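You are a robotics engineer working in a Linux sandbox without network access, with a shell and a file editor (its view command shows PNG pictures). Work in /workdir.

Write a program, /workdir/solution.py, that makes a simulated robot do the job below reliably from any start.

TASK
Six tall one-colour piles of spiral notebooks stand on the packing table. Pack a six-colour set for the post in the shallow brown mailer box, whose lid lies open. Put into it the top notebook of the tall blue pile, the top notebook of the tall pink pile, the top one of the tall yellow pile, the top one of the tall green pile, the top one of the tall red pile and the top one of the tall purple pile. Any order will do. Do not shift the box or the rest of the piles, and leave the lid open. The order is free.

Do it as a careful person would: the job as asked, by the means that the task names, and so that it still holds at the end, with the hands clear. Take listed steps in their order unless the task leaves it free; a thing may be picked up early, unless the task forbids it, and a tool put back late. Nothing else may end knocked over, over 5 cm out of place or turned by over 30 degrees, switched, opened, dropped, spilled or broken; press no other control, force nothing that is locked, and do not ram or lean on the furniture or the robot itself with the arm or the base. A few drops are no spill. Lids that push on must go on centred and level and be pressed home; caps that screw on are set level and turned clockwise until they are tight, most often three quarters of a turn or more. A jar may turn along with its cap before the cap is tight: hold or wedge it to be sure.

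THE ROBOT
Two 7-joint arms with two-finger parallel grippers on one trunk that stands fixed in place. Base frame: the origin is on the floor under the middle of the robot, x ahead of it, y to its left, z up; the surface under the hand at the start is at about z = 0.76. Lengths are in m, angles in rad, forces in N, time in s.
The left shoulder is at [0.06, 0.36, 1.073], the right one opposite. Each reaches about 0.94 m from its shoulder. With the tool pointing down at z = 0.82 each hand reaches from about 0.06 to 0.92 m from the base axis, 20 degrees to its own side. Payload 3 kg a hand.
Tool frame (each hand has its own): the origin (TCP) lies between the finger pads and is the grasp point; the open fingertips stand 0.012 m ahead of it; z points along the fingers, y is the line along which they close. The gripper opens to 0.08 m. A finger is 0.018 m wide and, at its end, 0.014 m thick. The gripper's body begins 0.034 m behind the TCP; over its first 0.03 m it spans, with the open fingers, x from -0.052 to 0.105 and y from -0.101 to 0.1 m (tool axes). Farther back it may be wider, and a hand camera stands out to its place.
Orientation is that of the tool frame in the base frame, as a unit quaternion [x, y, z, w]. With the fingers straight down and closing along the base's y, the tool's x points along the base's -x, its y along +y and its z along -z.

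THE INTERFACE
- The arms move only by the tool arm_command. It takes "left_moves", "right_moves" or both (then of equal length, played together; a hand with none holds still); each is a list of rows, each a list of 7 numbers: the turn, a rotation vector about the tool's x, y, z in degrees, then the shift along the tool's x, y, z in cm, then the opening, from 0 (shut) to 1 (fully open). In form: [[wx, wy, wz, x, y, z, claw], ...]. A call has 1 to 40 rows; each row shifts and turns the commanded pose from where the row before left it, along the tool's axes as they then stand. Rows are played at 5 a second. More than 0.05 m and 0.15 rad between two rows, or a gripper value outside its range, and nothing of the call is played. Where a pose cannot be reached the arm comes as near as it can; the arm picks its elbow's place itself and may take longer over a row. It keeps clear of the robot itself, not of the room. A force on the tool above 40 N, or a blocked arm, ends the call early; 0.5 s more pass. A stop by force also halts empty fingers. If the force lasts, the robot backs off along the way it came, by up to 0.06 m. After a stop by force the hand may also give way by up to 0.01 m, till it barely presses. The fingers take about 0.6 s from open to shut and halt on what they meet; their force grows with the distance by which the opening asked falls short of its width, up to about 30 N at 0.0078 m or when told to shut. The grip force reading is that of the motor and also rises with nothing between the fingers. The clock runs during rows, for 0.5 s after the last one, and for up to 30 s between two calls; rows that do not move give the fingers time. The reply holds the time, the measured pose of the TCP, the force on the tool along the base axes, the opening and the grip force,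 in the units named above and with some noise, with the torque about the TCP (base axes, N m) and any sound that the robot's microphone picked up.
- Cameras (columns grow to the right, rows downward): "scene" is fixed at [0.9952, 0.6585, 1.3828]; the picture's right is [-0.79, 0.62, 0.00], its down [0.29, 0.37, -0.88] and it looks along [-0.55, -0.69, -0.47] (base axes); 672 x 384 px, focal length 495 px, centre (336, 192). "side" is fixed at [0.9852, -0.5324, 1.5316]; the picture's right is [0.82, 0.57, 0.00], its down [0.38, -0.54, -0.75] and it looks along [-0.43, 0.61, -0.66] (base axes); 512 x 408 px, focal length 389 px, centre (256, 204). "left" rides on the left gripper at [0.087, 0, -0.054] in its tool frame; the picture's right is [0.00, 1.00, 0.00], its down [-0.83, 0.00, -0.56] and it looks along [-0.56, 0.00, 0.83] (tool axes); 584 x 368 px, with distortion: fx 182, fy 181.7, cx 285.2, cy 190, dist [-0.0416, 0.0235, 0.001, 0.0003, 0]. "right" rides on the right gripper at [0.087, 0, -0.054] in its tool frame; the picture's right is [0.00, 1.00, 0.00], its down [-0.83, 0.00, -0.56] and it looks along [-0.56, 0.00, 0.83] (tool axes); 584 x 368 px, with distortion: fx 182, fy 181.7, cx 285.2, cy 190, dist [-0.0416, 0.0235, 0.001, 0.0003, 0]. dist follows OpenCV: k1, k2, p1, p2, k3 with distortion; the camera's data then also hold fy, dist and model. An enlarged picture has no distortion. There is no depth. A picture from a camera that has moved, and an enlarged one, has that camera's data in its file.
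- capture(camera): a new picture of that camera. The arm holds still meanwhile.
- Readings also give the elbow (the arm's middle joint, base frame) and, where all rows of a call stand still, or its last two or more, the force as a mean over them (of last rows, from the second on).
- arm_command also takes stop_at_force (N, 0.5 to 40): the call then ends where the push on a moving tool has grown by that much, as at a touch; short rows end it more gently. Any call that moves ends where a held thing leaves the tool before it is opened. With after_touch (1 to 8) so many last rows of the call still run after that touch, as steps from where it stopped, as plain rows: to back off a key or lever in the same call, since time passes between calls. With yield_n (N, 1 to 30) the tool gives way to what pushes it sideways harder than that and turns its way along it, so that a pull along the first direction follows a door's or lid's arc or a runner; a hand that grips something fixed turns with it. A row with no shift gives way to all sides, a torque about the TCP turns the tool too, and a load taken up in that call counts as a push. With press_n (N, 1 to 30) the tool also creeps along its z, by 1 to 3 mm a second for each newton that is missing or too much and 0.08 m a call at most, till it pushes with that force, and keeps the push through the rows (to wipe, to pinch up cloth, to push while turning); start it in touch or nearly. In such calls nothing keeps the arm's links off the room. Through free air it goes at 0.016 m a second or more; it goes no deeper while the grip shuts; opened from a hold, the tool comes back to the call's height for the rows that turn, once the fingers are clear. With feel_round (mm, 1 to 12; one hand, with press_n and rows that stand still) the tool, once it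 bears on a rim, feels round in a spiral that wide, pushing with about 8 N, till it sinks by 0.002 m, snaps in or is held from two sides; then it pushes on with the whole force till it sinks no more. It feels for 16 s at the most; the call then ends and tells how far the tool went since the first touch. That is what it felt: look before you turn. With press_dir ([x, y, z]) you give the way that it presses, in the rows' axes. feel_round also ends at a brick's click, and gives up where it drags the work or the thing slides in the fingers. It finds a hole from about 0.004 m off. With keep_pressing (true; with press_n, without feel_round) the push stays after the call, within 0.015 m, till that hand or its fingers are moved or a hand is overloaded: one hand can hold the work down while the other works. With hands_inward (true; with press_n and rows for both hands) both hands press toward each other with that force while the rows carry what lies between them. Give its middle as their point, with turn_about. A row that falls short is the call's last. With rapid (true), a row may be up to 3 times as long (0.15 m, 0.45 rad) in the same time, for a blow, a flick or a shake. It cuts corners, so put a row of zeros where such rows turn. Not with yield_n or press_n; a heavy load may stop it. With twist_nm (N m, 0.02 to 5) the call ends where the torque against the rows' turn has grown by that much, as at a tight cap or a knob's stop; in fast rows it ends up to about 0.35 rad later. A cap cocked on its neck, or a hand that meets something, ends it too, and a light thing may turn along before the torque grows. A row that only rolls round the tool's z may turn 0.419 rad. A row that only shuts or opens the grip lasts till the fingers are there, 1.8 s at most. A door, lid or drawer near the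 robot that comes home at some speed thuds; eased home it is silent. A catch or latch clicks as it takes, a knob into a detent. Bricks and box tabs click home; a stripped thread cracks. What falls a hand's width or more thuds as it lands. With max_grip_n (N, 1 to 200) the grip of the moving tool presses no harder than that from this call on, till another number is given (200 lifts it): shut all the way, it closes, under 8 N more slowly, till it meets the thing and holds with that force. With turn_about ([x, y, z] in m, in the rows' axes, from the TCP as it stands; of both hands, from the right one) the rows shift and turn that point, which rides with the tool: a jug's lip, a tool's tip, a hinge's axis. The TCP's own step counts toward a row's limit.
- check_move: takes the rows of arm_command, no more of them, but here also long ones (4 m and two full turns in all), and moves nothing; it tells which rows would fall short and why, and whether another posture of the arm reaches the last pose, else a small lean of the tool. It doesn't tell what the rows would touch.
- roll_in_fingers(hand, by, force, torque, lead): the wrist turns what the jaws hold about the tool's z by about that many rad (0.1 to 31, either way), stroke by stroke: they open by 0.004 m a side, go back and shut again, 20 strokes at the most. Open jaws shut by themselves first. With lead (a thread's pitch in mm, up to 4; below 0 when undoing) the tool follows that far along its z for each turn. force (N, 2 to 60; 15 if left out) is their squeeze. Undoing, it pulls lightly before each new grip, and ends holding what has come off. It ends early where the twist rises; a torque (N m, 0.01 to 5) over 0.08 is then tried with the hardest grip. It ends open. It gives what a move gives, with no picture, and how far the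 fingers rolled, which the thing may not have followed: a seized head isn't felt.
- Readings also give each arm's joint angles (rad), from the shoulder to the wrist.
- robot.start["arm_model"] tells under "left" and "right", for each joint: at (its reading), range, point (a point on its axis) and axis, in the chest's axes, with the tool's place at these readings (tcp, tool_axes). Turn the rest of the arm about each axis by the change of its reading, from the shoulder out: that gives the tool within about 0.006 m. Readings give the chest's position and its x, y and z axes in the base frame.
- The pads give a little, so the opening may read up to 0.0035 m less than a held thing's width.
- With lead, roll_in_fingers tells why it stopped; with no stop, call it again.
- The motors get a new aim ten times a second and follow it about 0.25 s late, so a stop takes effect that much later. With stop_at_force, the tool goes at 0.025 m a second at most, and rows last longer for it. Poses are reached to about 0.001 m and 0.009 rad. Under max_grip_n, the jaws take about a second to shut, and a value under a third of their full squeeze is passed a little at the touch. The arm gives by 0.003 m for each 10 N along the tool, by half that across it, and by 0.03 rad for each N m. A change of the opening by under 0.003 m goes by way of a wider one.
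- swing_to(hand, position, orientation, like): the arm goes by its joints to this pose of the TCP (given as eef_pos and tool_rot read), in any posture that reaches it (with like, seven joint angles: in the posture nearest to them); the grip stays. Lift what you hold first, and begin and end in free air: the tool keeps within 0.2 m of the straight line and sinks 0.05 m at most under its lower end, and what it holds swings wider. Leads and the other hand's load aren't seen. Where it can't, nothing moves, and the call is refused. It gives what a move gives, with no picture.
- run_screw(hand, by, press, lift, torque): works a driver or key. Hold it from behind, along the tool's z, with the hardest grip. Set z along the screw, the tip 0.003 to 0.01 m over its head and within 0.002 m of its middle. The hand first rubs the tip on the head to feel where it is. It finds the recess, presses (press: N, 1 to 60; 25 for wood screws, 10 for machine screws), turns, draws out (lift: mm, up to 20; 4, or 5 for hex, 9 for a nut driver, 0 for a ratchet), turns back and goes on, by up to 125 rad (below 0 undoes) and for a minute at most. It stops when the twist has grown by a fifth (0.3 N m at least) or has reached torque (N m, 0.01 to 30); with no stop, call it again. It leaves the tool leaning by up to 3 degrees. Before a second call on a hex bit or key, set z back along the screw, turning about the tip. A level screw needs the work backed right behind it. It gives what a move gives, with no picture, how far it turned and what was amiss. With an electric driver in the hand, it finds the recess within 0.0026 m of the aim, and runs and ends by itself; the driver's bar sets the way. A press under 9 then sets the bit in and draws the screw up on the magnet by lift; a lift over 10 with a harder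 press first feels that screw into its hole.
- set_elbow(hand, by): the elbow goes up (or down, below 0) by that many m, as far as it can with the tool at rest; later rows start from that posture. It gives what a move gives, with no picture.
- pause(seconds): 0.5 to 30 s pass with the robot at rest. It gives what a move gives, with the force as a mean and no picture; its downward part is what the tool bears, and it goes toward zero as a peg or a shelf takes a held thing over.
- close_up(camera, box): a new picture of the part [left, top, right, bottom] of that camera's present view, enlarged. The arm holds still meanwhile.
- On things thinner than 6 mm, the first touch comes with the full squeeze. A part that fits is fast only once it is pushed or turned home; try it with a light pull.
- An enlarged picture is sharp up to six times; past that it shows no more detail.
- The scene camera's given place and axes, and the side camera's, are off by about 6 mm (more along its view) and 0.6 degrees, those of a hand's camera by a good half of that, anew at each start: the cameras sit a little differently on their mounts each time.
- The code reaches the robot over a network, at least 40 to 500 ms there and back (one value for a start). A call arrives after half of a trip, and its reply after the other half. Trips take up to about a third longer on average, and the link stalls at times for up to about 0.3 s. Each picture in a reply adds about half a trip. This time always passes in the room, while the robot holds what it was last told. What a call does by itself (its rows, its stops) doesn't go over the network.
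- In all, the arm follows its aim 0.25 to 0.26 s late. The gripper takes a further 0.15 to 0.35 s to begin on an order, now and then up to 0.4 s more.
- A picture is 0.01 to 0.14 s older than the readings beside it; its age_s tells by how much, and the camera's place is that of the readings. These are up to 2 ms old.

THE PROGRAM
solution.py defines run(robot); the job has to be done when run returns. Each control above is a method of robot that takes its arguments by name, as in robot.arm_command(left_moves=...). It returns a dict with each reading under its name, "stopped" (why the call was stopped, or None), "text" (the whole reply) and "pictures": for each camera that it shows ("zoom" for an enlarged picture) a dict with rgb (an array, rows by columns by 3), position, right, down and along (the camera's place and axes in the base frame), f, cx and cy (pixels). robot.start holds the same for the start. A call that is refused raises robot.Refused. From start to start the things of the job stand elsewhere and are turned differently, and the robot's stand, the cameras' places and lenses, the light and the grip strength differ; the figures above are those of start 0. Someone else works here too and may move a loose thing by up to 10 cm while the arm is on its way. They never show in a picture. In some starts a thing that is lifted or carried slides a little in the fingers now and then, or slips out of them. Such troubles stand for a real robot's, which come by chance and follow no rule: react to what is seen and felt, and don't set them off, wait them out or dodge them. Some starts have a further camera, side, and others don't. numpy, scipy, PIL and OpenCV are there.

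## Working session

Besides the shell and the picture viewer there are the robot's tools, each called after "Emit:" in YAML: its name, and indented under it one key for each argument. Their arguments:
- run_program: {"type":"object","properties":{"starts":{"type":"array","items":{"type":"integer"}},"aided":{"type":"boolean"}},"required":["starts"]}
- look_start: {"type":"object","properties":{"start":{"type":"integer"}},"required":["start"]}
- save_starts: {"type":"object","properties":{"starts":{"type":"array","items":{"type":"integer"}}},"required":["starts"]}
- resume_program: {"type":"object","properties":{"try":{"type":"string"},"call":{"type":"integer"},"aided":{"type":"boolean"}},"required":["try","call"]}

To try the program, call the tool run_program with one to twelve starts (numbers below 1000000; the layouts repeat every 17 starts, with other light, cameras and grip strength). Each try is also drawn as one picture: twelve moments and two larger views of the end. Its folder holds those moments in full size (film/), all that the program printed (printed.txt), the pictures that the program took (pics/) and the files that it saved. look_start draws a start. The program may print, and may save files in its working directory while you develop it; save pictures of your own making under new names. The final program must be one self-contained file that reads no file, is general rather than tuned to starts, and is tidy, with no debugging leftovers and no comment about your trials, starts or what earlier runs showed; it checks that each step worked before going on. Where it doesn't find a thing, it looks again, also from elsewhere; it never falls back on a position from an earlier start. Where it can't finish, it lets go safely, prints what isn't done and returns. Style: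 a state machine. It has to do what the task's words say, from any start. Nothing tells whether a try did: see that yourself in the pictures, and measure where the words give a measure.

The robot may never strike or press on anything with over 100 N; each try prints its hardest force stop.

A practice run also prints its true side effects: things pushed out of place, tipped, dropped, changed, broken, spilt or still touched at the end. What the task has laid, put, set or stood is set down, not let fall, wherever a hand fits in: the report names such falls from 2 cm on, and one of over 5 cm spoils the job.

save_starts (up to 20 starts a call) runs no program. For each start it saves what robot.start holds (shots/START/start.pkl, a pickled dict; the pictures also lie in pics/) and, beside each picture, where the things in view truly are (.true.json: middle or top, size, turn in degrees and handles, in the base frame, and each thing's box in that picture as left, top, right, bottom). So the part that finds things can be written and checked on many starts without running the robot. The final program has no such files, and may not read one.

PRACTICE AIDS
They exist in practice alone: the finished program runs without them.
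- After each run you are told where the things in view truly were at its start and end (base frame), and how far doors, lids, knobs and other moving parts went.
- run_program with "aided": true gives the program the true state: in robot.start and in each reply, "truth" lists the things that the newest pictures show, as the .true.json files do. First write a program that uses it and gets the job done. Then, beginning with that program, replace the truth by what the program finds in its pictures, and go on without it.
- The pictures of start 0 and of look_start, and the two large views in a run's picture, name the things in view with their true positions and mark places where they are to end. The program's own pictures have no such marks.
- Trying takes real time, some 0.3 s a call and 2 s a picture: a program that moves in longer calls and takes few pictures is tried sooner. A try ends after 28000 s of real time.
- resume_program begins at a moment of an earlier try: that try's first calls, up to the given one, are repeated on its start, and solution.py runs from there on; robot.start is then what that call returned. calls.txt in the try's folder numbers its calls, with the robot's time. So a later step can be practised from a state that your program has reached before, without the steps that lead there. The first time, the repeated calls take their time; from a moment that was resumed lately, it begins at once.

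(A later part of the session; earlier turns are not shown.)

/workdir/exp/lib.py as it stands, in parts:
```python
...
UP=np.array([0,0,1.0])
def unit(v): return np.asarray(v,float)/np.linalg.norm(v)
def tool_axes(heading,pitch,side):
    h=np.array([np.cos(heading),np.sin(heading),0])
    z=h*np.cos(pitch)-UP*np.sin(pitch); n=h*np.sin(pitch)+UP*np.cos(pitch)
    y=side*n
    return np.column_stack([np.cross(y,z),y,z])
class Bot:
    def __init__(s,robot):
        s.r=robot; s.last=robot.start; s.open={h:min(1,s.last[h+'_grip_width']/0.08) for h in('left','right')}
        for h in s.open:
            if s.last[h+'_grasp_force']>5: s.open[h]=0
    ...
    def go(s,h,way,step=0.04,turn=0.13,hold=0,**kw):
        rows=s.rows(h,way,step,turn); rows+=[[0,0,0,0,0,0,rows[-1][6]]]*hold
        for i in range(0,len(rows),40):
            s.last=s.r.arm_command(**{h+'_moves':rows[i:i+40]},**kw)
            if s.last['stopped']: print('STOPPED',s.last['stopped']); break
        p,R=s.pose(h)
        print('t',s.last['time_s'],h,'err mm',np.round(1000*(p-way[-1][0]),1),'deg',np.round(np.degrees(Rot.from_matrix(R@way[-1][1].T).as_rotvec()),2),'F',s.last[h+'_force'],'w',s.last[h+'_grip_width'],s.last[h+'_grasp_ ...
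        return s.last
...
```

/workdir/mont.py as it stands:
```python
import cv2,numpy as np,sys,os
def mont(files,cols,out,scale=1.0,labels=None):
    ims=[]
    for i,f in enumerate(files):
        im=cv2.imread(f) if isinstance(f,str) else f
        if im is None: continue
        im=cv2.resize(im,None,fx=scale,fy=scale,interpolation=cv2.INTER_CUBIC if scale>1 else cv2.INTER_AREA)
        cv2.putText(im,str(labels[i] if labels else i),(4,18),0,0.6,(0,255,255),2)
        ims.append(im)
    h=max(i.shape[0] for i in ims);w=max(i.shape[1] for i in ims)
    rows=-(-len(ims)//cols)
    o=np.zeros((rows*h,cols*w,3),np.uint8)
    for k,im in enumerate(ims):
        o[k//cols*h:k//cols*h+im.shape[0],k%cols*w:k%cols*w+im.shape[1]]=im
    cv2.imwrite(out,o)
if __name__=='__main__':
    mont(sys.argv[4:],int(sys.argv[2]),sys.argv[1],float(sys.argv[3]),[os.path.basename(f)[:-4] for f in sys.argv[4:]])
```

View /workdir/v/m.png

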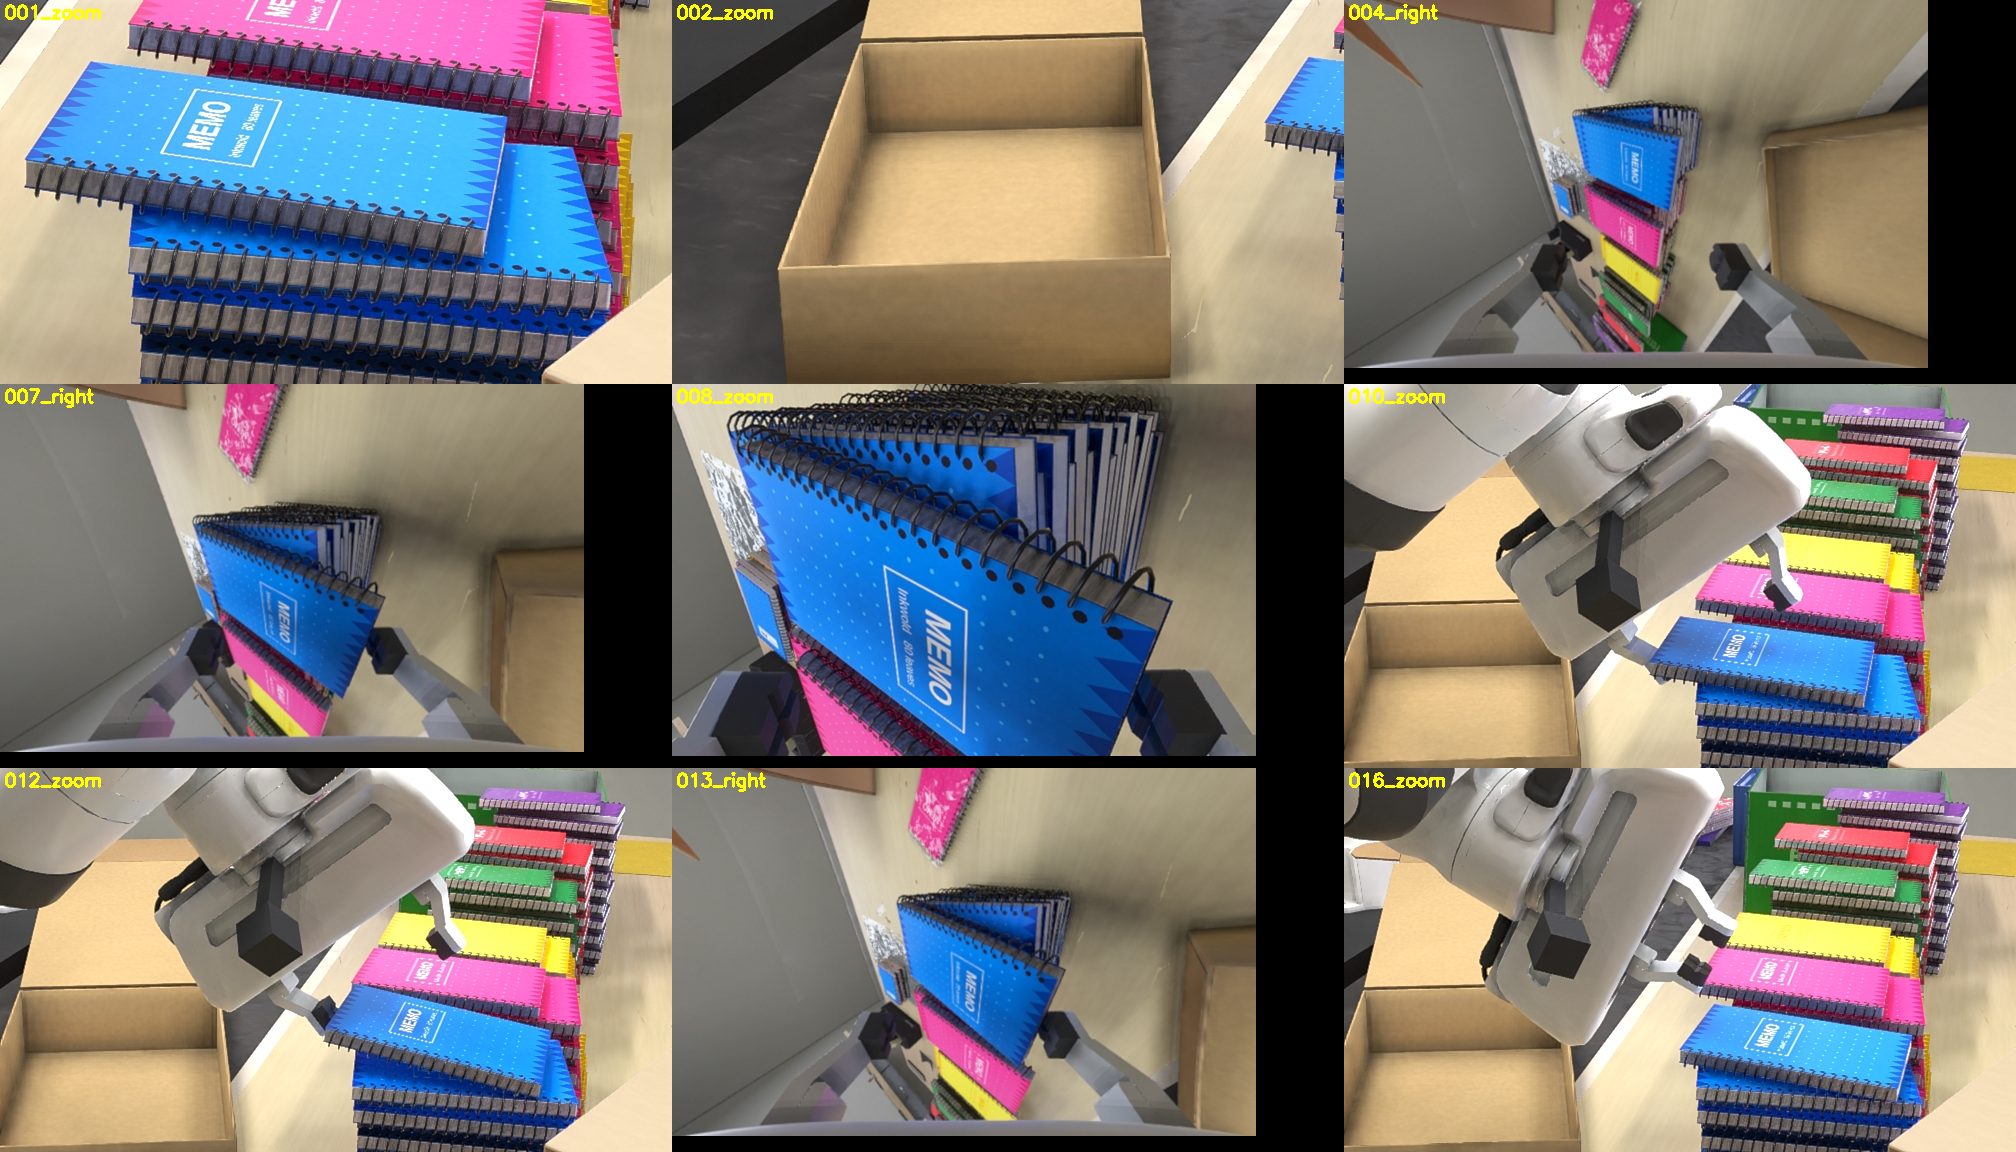

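```bash
cd /workdir && cat shots/*/pics/*.true.json | grep -o '"name": "[^"]*"' | sort | uniq -c; cat > exp/e2.py <<'E'
def run(robot):
    b=Bot(robot); h='right'; side=-1
    cam=robot.start['pictures']['scene']
    def px(p):
        d=p-cam['position']; return np.array([d@cam['right'],d@cam['down']])/(d@cam['along'])*cam['f']+[cam['cx'],cam['cy']]
    def zoom(p,w):
        u,v=px(p); u=np.clip(u,w,672-w); v=np.clip(v,w*.57,384-w*.57)
        return robot.close_up(camera='scene',box=[int(u-w),int(v-w*.57),int(u+w),int(v+w*.57)])
    p=np.array([0.58,-0.35,1.10]); d=cam['position']-p; x=unit(d); y=unit(np.cross(-UP,x)); R=np.column_stack([x,y,np.cross(x,y)])
    log=[]
    b.go(h,[(p,R,0.08)]); log.append((b.pose(h),zoom(p+UP*0.04,140)['pictures']['zoom'])); log.append((b.pose(h),zoom(p+UP*0.01,62)['pictures']['zoom']))
    R2=R@Rot.from_rotvec([0,0,np.pi/2]).as_matrix()
    b.go(h,[(p,R2,0.08)]); log.append((b.pose(h),zoom(p+UP*0.04,140)['pictures']['zoom']))
    pickle.dump(log,open('sil.pkl','wb'))
    hd=np.array([1.,0,0])
    for c,th,d in (([0.715,-0.275,0.906],45,0.022),([0.72,-0.172,0.906],38,0.019),([0.715,-0.058,0.896],30,0.019)):
        c=np.array(c); far=c+hd*0.0625-UP*0.004+[0,0.003,0]
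        def pose(alpha,th,w,gap=0.0):
            e=far+0.125*(-hd*np.cos(alpha)+UP*np.sin(alpha))
            R=tool_axes(0,th,side); n=side*R[:,1]
            return e+R[:,2]*(d-0.012)+n*(w/2-gap),R,w
        def st(r):
            t=min([t for t in r['truth'] if t['name']=='spiral notebook'],key=lambda t:np.linalg.norm(t['centre']-c-UP*0.03)); print('    ',t['centre'],t['yaw'],t['tilt'],t['foot_top_z'])
        print('PITCH',th); T=th; th=np.radians(th)
        p,R,w=pose(0,th,0.08,0.003)
        b.go(h,[(p-R[:,2]*0.06+UP*0.05,R,w),(p-R[:,2]*0.04,R,w)])
        st(b.go(h,[(p,R,w)],step=0.01)); st(zoom(c,100))
        for a0,a1 in ((0,4),(4,8),(8,16),(16,T)):
            st(b.go(h,[pose(np.radians(a),th,0.08) for a in np.linspace(a0,a1,6)[1:]]))
            if a1==8: st(zoom(c,100))
        st(b.go(h,[pose(th,th,w) for w in np.linspace(0.08,0.012,8)[1:]]))
        p,R,w=pose(th,th,0.008)
        st(b.go(h,[(p,R,0)],hold=1)); st(zoom(c+UP*0.03,100))
        st(b.go(h,[(p+UP*0.03,R,0)],hold=5)); st(robot.capture(camera='right'))
        print(robot.pause(seconds=2)['right_mean force'])
        b.go(h,[(p,R,0)],step=0.01)
        st(b.go(h,[pose(th,th,w) for w in np.linspace(0.008,0.08,8)[1:]]+[pose(np.radians(a),th,0.08) for a in np.linspace(T,-2,10)[1:]]))
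        p,R=b.pose(h); b.go(h,[(p-R[:,2]*0.06,R,None),(p-R[:,2]*0.06+UP*0.05,R,None)])
E
sed -i "s/,list(s.last.get('pictures',{})))/) if s.verbose else None/; s/s.r=robot;/s.r=robot; s.verbose=True;/" exp/lib.py
cat exp/lib.py exp/e2.py > solution.py; echo "
_run=run
def run(robot):
    _run(robot); print(' '*3000)" >> solution.py
```

```text
      8 "name": "binding coil"
      4 "name": "exercise book"
     12 "name": "far ear of the mailer box flap"
      8 "name": "mailer box flap"
      4 "name": "mailer box lid"
     68 "name": "mailer box"
      8 "name": "near ear of the mailer box flap"
    384 "name": "notebook cover"
    540 "name": "spiral notebook"
     24 "name": "stiff spiral notebook"
      4 "name": "wrapped exercise book pack"
```

Emit:
run_program:
  starts: [2]
  aided: true

```text
start 2: the program ran to its end; ended at 80 s after 56 calls; force stops 0; side effects: none; picture: runs/003_start2/film.png
truly, at the start (base frame, m): spiral notebook middle [0.75, 0.302, 0.94], turned 90.0 degrees; mailer box middle [0.469, -0.205, 0.792], turned -67.0 degrees; spiral notebook middle [0.719, 0.172, 0.924], turned 90.0 degrees; spiral notebook middle [0.714, 0.062, 0.916], turned 90.0 degrees; spiral notebook middle [0.715, -0.275, 0.906], turned 90.0 degrees; spiral notebook middle [0.72, -0.172, 0.906], turned 90.0 degrees; spiral notebook middle [0.715, -0.058, 0.896], turned 90.0 degrees; far ear of the mailer box flap middle [0.405, 0.22, 0.877], turned to 0.0 degrees (shut 95.0, open 0.0); notebook cover middle [0.715, -0.27, 0.91], turned to -0.0 degrees (shut 0.0, open 185.0); notebook cover middle [0.719, 0.176, 0.928], turned to -0.0 degrees (shut 0.0, open 185.0); notebook cover middle [0.714, 0.067, 0.919], turned to -0.0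 degrees (shut 0.0, open 185.0); notebook cover middle [0.741, -0.277, 0.9], turned to -0.0 degrees (shut 0.0, open 185.0); notebook cover middle [0.744, 0.174, 0.917], turned to -0.0 degrees (shut 0.0, open 185.0); notebook cover middle [0.72, -0.167, 0.91], turned to -0.0 degrees (shut 0.0, open 185.0); spiral notebook middle [0.743, 0.169, 0.913], turned 86.0 degrees; spiral notebook middle [0.742, -0.281, 0.895], turned 100.0 degrees
truly, at the end (base frame, m): spiral notebook middle [0.75, 0.302, 0.94], turned 90.0 degrees; mailer box middle [0.469, -0.205, 0.792], turned -67.0 degrees; spiral notebook middle [0.719, 0.172, 0.924], turned 90.0 degrees; spiral notebook middle [0.714, 0.062, 0.916], turned 90.0 degrees; spiral notebook middle [0.75, -0.277, 0.906], turned 87.0 degrees; spiral notebook middle [0.739, -0.176, 0.906], turned 89.0 degrees; spiral notebook middle [0.725, -0.061, 0.896], turned 90.0 degrees; notebook cover middle [0.725, -0.057, 0.9], turned to -0.0 degrees (shut 0.0, open 185.0); notebook cover middle [0.734, -0.054, 0.891], turned to -0.0 degrees (shut 0.0, open 185.0); spiral notebook middle [0.734, -0.049, 0.887], turned -89.0 degrees; notebook cover middle [0.737, -0.06, 0.882], turned to -0.0 degrees (shut 0.0, open 185.0); spiral notebook middle [0.738, -0.065, 0.878], turned 92.0 degrees; notebook cover middle [0.714, 0.067, 0.919], turned to -0.0 degrees (shut 0.0, open 185.0); stiff spiral notebook middle [0.74, -0.048, 0.87], turned -88.0 degrees; stiff spiral notebook middle [0.738, -0.063, 0.861], turned 90.0 degrees; notebook cover middle [0.739, -0.171, 0.91], turned to -0.0 degrees (shut 0.0, open 185.0)
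truly, parts that move: far ear of the mailer box flap turns from 95 (shut) to 0 (open) degrees: 0 at the start, 0 to 0 on the way, 0 at the end; notebook cover turns from 0 (shut) to 185 (open) degrees: -0 at the start, -0 to -0 on the way, -0 at the end; notebook cover turns from 0 (shut) to 185 (open) degrees: -0 at the start, -0 to -0 on the way, -0 at the end; notebook cover turns from 0 (shut) to 185 (open) degrees: -0 at the start, -0 to -0 on the way, -0 at the end; notebook cover turns from 0 (shut) to 185 (open) degrees: -0 at the start, -0 to -0 on the way, -0 at the end; notebook cover turns from 0 (shut) to 185 (open) degrees: -0 at the start, -0 to -0 on the way, -0 at the end; notebook cover turns from 0 (shut) to 185 (open) degrees: -0 at the start, -0 to -0 on the way, -0 at the end; notebook cover turns from 0 (shut) to 185 (open) degrees: -0 at the start, -0 to -0 on the way, -0 at the end
```

```bash
cd /workdir && cat > last.sh <<'E'
ls -dt /workdir/runs/*/ | head -${1:-1}
E
d=$(sh last.sh); ls $d; sed 's/ right err mm//; s/deg \[[^]]*\] F \[[^]]*\]//' $d/printed.txt | sed 's/ *$//'; grep -ho '{"name": "mailer box lid"[^}]*}' shots/*/pics/*.true.json | head -2; python3 mont.py v/m.png 3 1 $(ls $d/pics/*zoom.png $d/pics/0[1-9]*right.png)
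```

```text
calls.txt
film
film.png
pics
printed.txt
sil.pkl
solution.py
t 3.8 [ 0.  -0.6 -1.3]  w 0.08 0.2 q [0.185, -0.131, -0.124, 2.161, -0.164, 1.065, -1.862]
t 7.1 [-0.6  0.1  0.8]  w 0.08 0.0 q [0.093, -0.133, -0.03, 2.159, -0.166, 1.07, -0.274]
PITCH 45
t 10.3 [0.1 1.  0.4]  w 0.08 0.0 q [-0.024, 0.274, 0.065, 2.108, -2.192, 0.044, 0.635]
t 11.9 [-1.5  0.1 -0.8]  w 0.08 0.2 q [-0.054, 0.396, 0.099, 2.005, -2.241, 0.066, 0.67]
     [0.715, -0.275, 0.906] 90.0 1 [0.899, 0.913]
     [0.715, -0.275, 0.906] 90.0 1 [0.899, 0.913]
t 13.5 [ 0.3  0.  -0.1]  w 0.08 0.0 q [-0.031, 0.38, 0.07, 2.004, -2.18, 0.054, 0.621]
     [0.716, -0.275, 0.909] 90.0 3 [0.9, 0.919]
t 15.1 [0.7 0.7 0.3]  w 0.08 0.1 q [0.002, 0.367, 0.024, 2.005, -2.101, 0.024, 0.539]
     [0.717, -0.275, 0.914] 89.0 7 [0.9, 0.928]
     [0.717, -0.276, 0.914] 90.0 7 [0.899, 0.928]
t 16.7 [ 0.1 -1.2  0.1]  w 0.08 0.2 q [0.049, 0.34, -0.042, 2.019, -1.965, -0.005, 0.408]
     [0.719, -0.277, 0.922] 90.0 15 [0.9, 0.945]
t 18.3 [-1.3 -0.7 -0. ]  w 0.08 0.0 q [0.052, 0.288, -0.047, 2.063, -1.293, 0.003, -0.264]
     [0.739, -0.277, 0.947] 89.0 44 [0.899, 0.996]
t 20.3 [0.6 0.6 1. ]  w 0.0121 0.3 q [0.126, 0.293, -0.134, 2.056, -1.665, -0.031, 0.119]
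     [0.745, -0.276, 0.946] 88.0 42 [0.899, 0.993]
t 21.7 [1.1 0.4 1. ]  w 0.0084 31.1 q [0.126, 0.295, -0.134, 2.054, -1.693, -0.03, 0.15]
     [0.745, -0.276, 0.946] 89.0 42 [0.899, 0.993]
     [0.745, -0.276, 0.946] 89.0 42 [0.899, 0.993]
t 23.6 [-1.4 -1.8 -2.3]  w 0.0078 31.7 q [0.091, 0.222, -0.094, 2.147, -1.314, -0.016, -0.244]
     [0.741, -0.279, 0.971] 89.0 44 [0.922, 1.02]
     [0.741, -0.279, 0.971] 89.0 44 [0.922, 1.02]
[0.01, -0.06, -0.4]
t 27.3 [2.1 1.9 2.6]  w 0.0078 30.8 q [0.213, 0.298, -0.229, 2.058, -1.63, -0.054, 0.105]
t 31.1 [-2.1  0.1 -2.1]  w 0.0799 0.0 q [0.023, 0.407, 0.024, 1.99, -2.274, 0.054, 0.73]
     [0.75, -0.277, 0.906] 87.0 1 [0.899, 0.913]
t 32.6 [-1.2 -1.8 -0.4]  w 0.0799 0.0 q [0.168, 0.108, -0.173, 2.253, -1.691, -0.012, 0.131]
PITCH 38
t 34.4 [ 0.8  0.3 -0.8]  w 0.0799 0.1 q [0.335, 0.281, -0.07, 2.114, -2.185, 0.246, 0.815]
t 35.7 [1.2 1.  1.3]  w 0.0799 0.0 q [0.305, 0.401, -0.056, 1.991, -2.224, 0.23, 0.84]
     [0.72, -0.172, 0.906] 90.0 1 [0.899, 0.913]
     [0.72, -0.172, 0.906] 90.0 1 [0.899, 0.913]
t 37.4 [ 0.5  0.3 -0.3]  w 0.0799 0.0 q [0.319, 0.386, -0.077, 1.995, -2.15, 0.215, 0.77]
     [0.722, -0.173, 0.91] 90.0 4 [0.899, 0.92]
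t 38.9 [-0.4  0.1 -0. ]  w 0.0799 0.1 q [0.319, 0.368, -0.079, 2.0, -2.143, 0.213, 0.761]
     [0.722, -0.173, 0.914] 90.0 8 [0.899, 0.929]
     [0.722, -0.173, 0.914] 90.0 8 [0.899, 0.929]
t 40.5 [-0.2 -0.  -0.4]  w 0.0799 0.1 q [0.323, 0.347, -0.094, 1.993, -2.086, 0.183, 0.691]
     [0.726, -0.173, 0.922] 90.0 16 [0.899, 0.945]
t 42.1 [-0.6 -0.1  0.2]  w 0.0799 0.0 q [0.344, 0.319, -0.147, 1.965, -1.759, 0.136, 0.354]
     [0.74, -0.174, 0.942] 89.0 37 [0.9, 0.985]
t 44.1 [ 0.6  1.  -0.1]  w 0.0122 0.4 q [0.34, 0.321, -0.115, 2.004, -1.984, 0.18, 0.586]
     [0.745, -0.174, 0.941] 89.0 35 [0.899, 0.982]
t 45.5 [ 0.2  0.4 -0. ]  w 0.0082 31.7 q [0.333, 0.319, -0.11, 2.005, -2.012, 0.176, 0.62]
     [0.745, -0.174, 0.94] 89.0 35 [0.899, 0.981]
     [0.745, -0.174, 0.94] 89.0 35 [0.899, 0.981]
t 47.4 [-0.1  0.3 -1.2]  w 0.0082 30.7 q [0.344, 0.269, -0.134, 2.026, -1.862, 0.145, 0.454]
     [0.744, -0.173, 0.968] 90.0 36 [0.926, 1.01]
     [0.744, -0.173, 0.968] 90.0 36 [0.926, 1.01]
[0.13, 0.01, -0.4]
t 51.4 [ 0.3 -1.   1.5]  w 0.0081 31.0 q [0.328, 0.318, -0.106, 2.005, -2.012, 0.173, 0.618]
t 55.2 [ 0.3 -0.4 -1.1]  w 0.0802 0.0 q [0.325, 0.414, -0.08, 1.984, -2.206, 0.222, 0.833]
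     [0.739, -0.176, 0.906] 89.0 1 [0.899, 0.913]
t 56.5 [-0.4  0.7 -0.4]  w 0.0802 0.0 q [0.37, 0.131, -0.124, 2.194, -1.908, 0.195, 0.513]
PITCH 30
t 58.1 [-2.1 -0.5  1.1]  w 0.0802 0.1 q [0.499, 0.356, 0.021, 2.079, -2.091, 0.529, 0.855]
t 59.6 [ 2.4  0.  -0.6]  w 0.0802 0.2 q [0.51, 0.48, -0.028, 1.939, -2.112, 0.487, 0.862]
     [0.715, -0.058, 0.896] 90.0 2 [0.889, 0.903]
     [0.715, -0.058, 0.896] 90.0 2 [0.889, 0.903]
t 61.3 [ 0.1 -0.1 -0.3]  w 0.0802 0.2 q [0.506, 0.457, -0.03, 1.946, -2.093, 0.471, 0.843]
     [0.715, -0.058, 0.9] 90.0 4 [0.889, 0.912]
t 62.8 [-0.4 -1.1 -0.9]  w 0.0802 0.0 q [0.501, 0.442, -0.03, 1.948, -2.091, 0.456, 0.831]
     [0.716, -0.059, 0.904] 90.0 8 [0.889, 0.92]
     [0.716, -0.059, 0.904] 90.0 8 [0.889, 0.92]
t 64.5 [-0.2 -0.3  0.6]  w 0.0802 0.0 q [0.504, 0.415, -0.035, 1.944, -2.028, 0.45, 0.759]
     [0.719, -0.059, 0.914] 89.0 16 [0.889, 0.938]
t 66.0 [0.1 0.1 0.3]  w 0.0802 0.1 q [0.49, 0.394, -0.042, 1.911, -1.946, 0.408, 0.663]
     [0.727, -0.059, 0.927] 88.0 30 [0.889, 0.964]
t 68.1 [-0.4  1.4  0.2]  w 0.0121 0.3 q [0.501, 0.41, -0.026, 1.958, -2.049, 0.456, 0.782]
     [0.73, -0.059, 0.926] 88.0 29 [0.889, 0.962]
t 69.2 [1.2 0.4 0.6]  w 0.0082 31.1 q [0.503, 0.412, -0.026, 1.96, -2.047, 0.463, 0.785]
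     [0.732, -0.06, 0.926] 89.0 28 [0.891, 0.962]
     [0.732, -0.06, 0.926] 89.0 28 [0.891, 0.962]
t 71.0 [ 0.2 -1.2 -0.6]  w 0.0082 31.0 q [0.496, 0.356, -0.031, 1.97, -1.97, 0.426, 0.688]
     [0.73, -0.061, 0.954] 90.0 29 [0.918, 0.991]
     [0.73, -0.061, 0.954] 90.0 29 [0.918, 0.991]
[0.1, 0.16, -0.52]
t 74.8 [-0.1  0.4  0.7]  w 0.0082 30.8 q [0.499, 0.408, -0.021, 1.963, -2.053, 0.468, 0.792]
t 78.5 [-0.8  1.1 -0.4]  w 0.0797 0.1 q [0.489, 0.48, -0.005, 1.941, -2.108, 0.483, 0.85]
     [0.725, -0.061, 0.896] 90.0 2 [0.888, 0.903]
t 79.9 [-0.1 -3.1 -1.6]  w 0.0797 0.0 q [0.511, 0.216, 0.003, 2.138, -1.948, 0.473, 0.693]

{"name": "mailer box lid", "centre": [0.334, -0.261, 0.849], "handles": [[0.211, -0.285, 0.869]], "moves": "turns", "axis": [0.19, -0.98, 0.0], "pivot": [0.456, -0.237, 0.826], "now": 170.0, "shut_open": [0.0, 170.0]}
{"name": "mailer box lid", "centre": [0.334, -0.261, 0.849], "handles": [[0.211, -0.285, 0.869]], "moves": "turns", "axis": [0.19, -0.98, 0.0], "pivot": [0.456, -0.237, 0.826], "now": 170.0, "shut_open": [0.0, 170.0], "box": [189, -20, 311, 91]}
```

View /workdir/v/m.png

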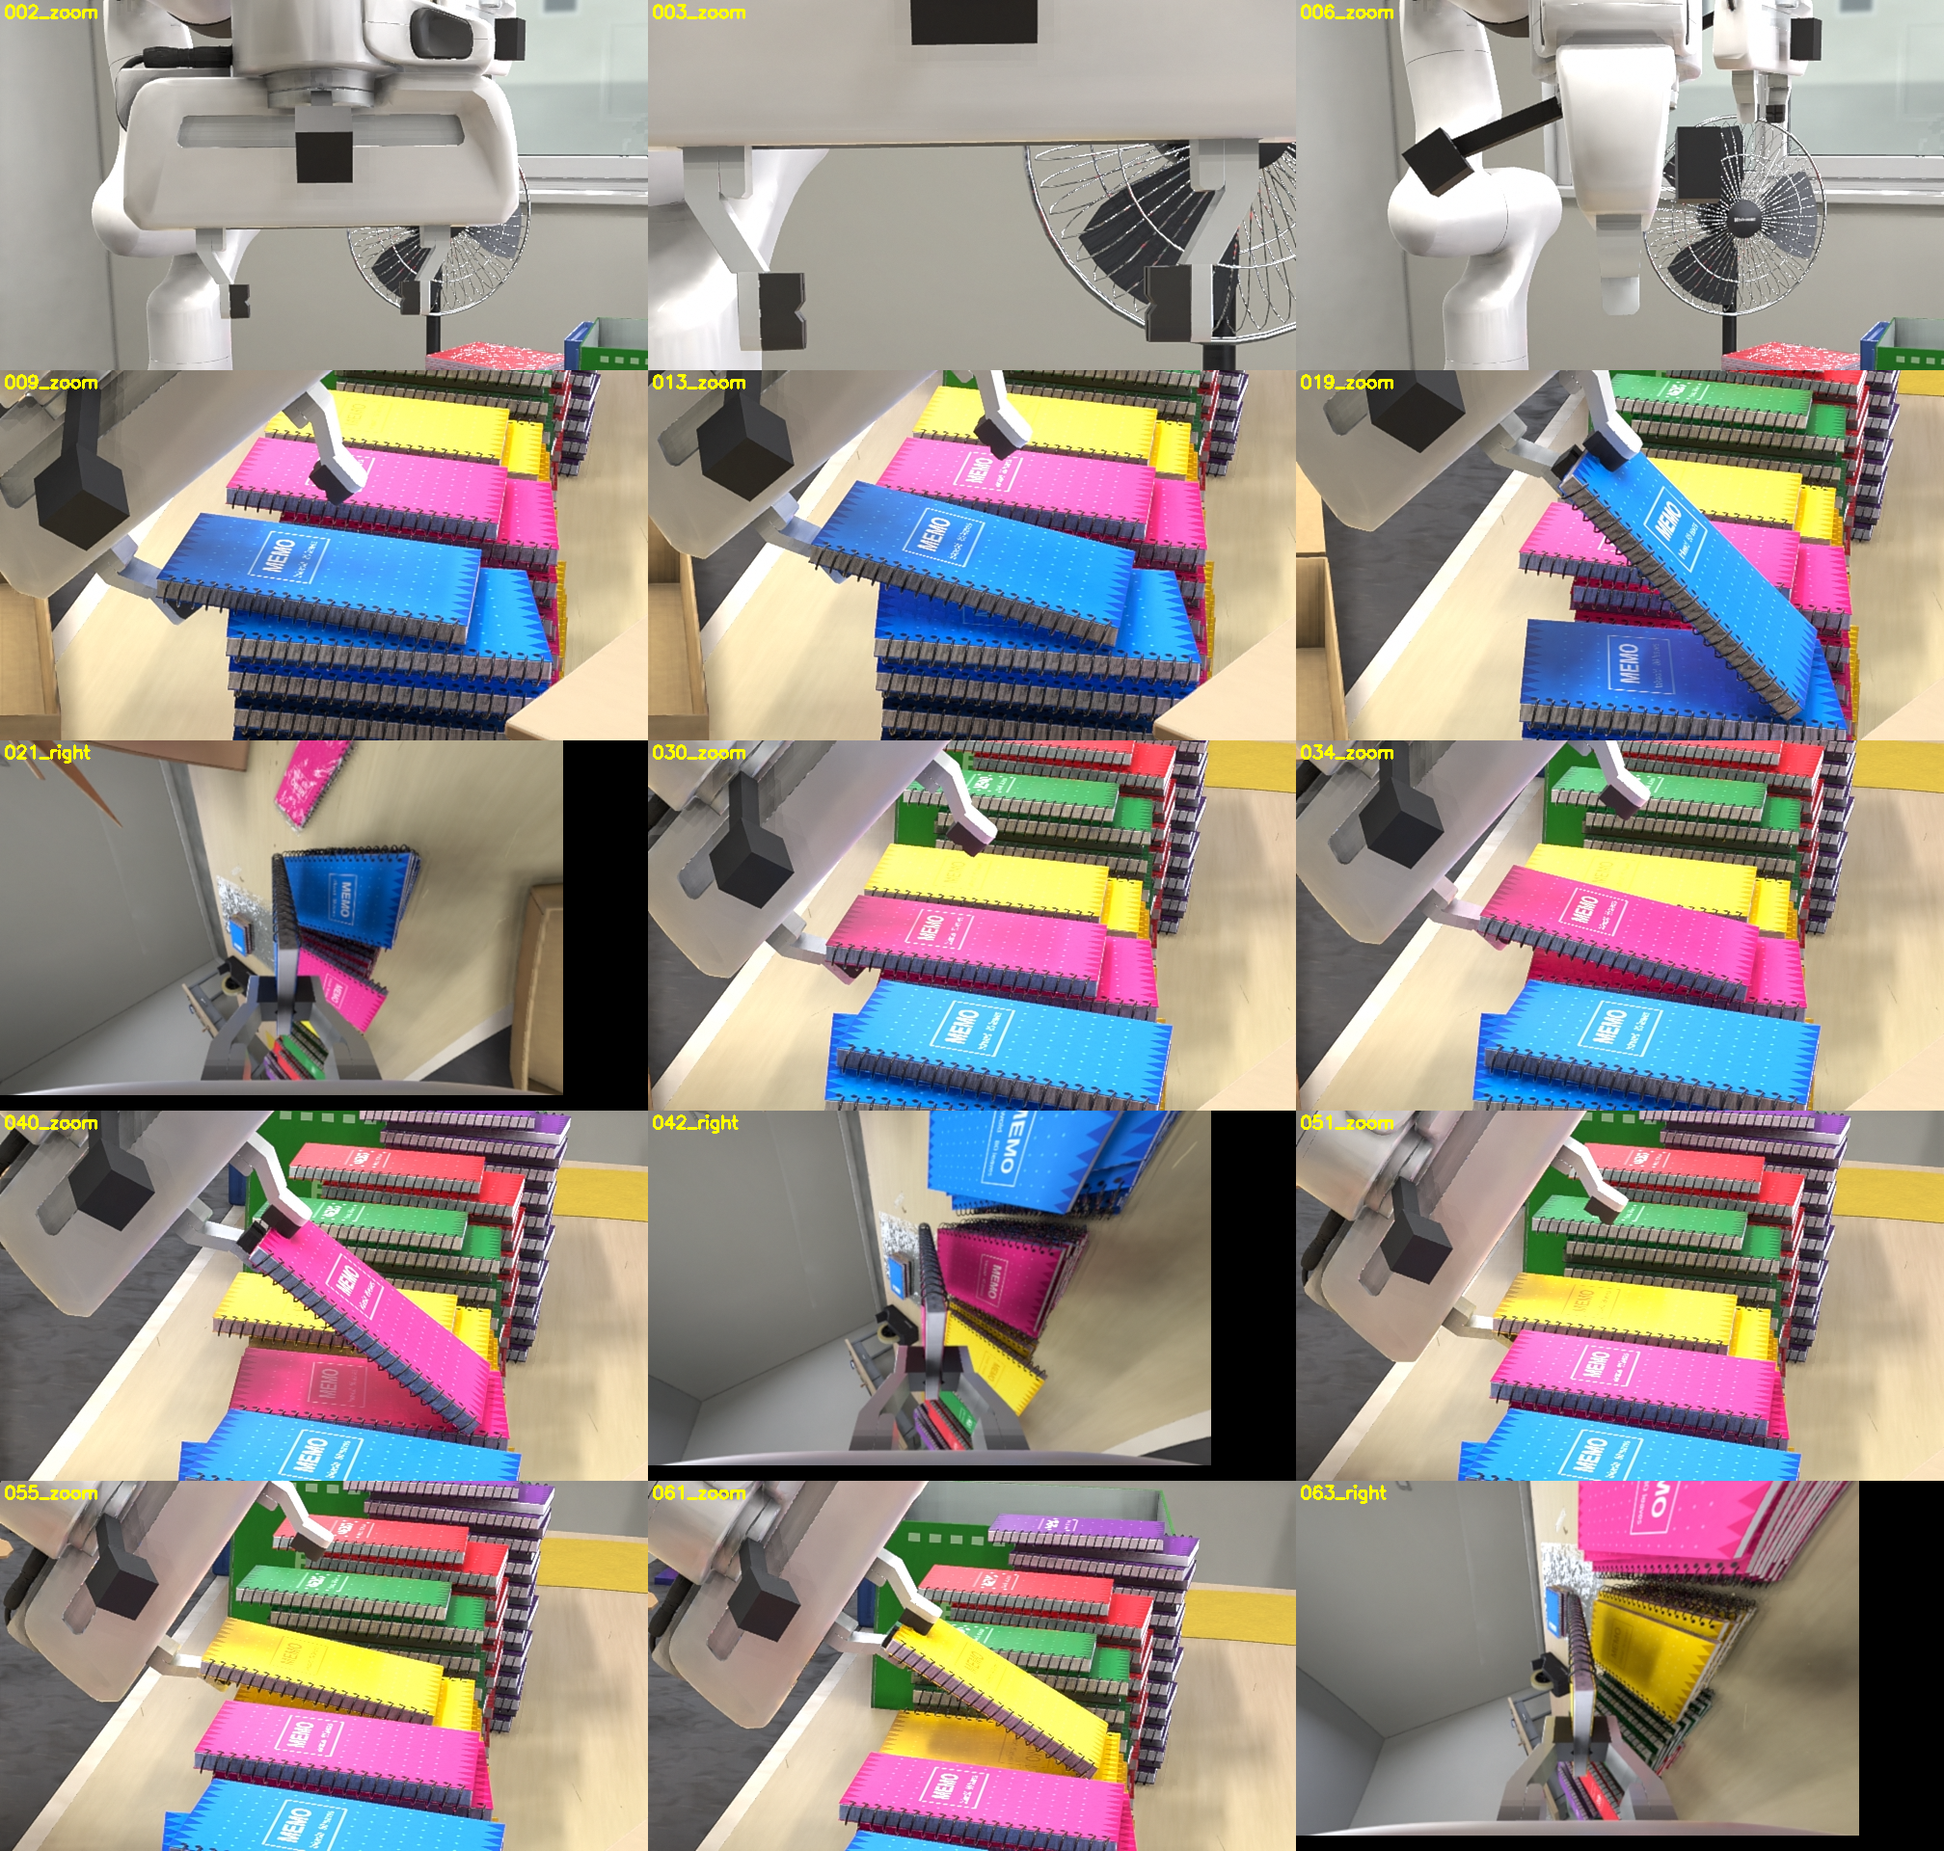

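```bash
cd /workdir && python3 - <<'E'
import pickle,numpy as np,cv2
from mont import mont
log=pickle.load(open('runs/003_start2/sil.pkl','rb'))
outs=[]
for k,((p,R),c) in enumerate(log):
    ax=R[:,1] if k<2 else R[:,0]
    half,z0,z1,s=((0.13,-0.14,0.03,3500),(0.065,-0.05,0.035,7000),(0.13,-0.14,0.03,3500))[k]
    a,z=np.meshgrid(np.arange(-half,half,1/s),np.arange(z0,z1,1/s))
    P=p+a[...,None]*ax+z[...,None]*R[:,2]-c['position']
    u=P@c['right']/(P@c['along'])*c['f']+c['cx']; v=P@c['down']/(P@c['along'])*c['f']+c['cy']
    im=cv2.remap(c['rgb'][...,::-1].copy(),u.astype('f4'),v.astype('f4'),1)
    for t in np.arange(-0.2,0.2,0.01):
        x=int(round((t+half)*s)); y=int(round((t-z0)*s))
        ov=im.copy(); cv2.line(ov,(x,0),(x,2000),(0,0,255),1); cv2.line(ov,(0,y),(2000,y),(0,0,255),1); im=cv2.addWeighted(ov,.35,im,.65,0)
        cv2.putText(im,'%d'%round(t*100),(x,im.shape[0]-4),0,0.4,(0,255,0)); cv2.putText(im,'%d'%round(t*100),(0,y),0,0.4,(0,255,0))
    outs.append(im)
mont(outs,2,'v/m.png')
E
```

```text
(no output)
```

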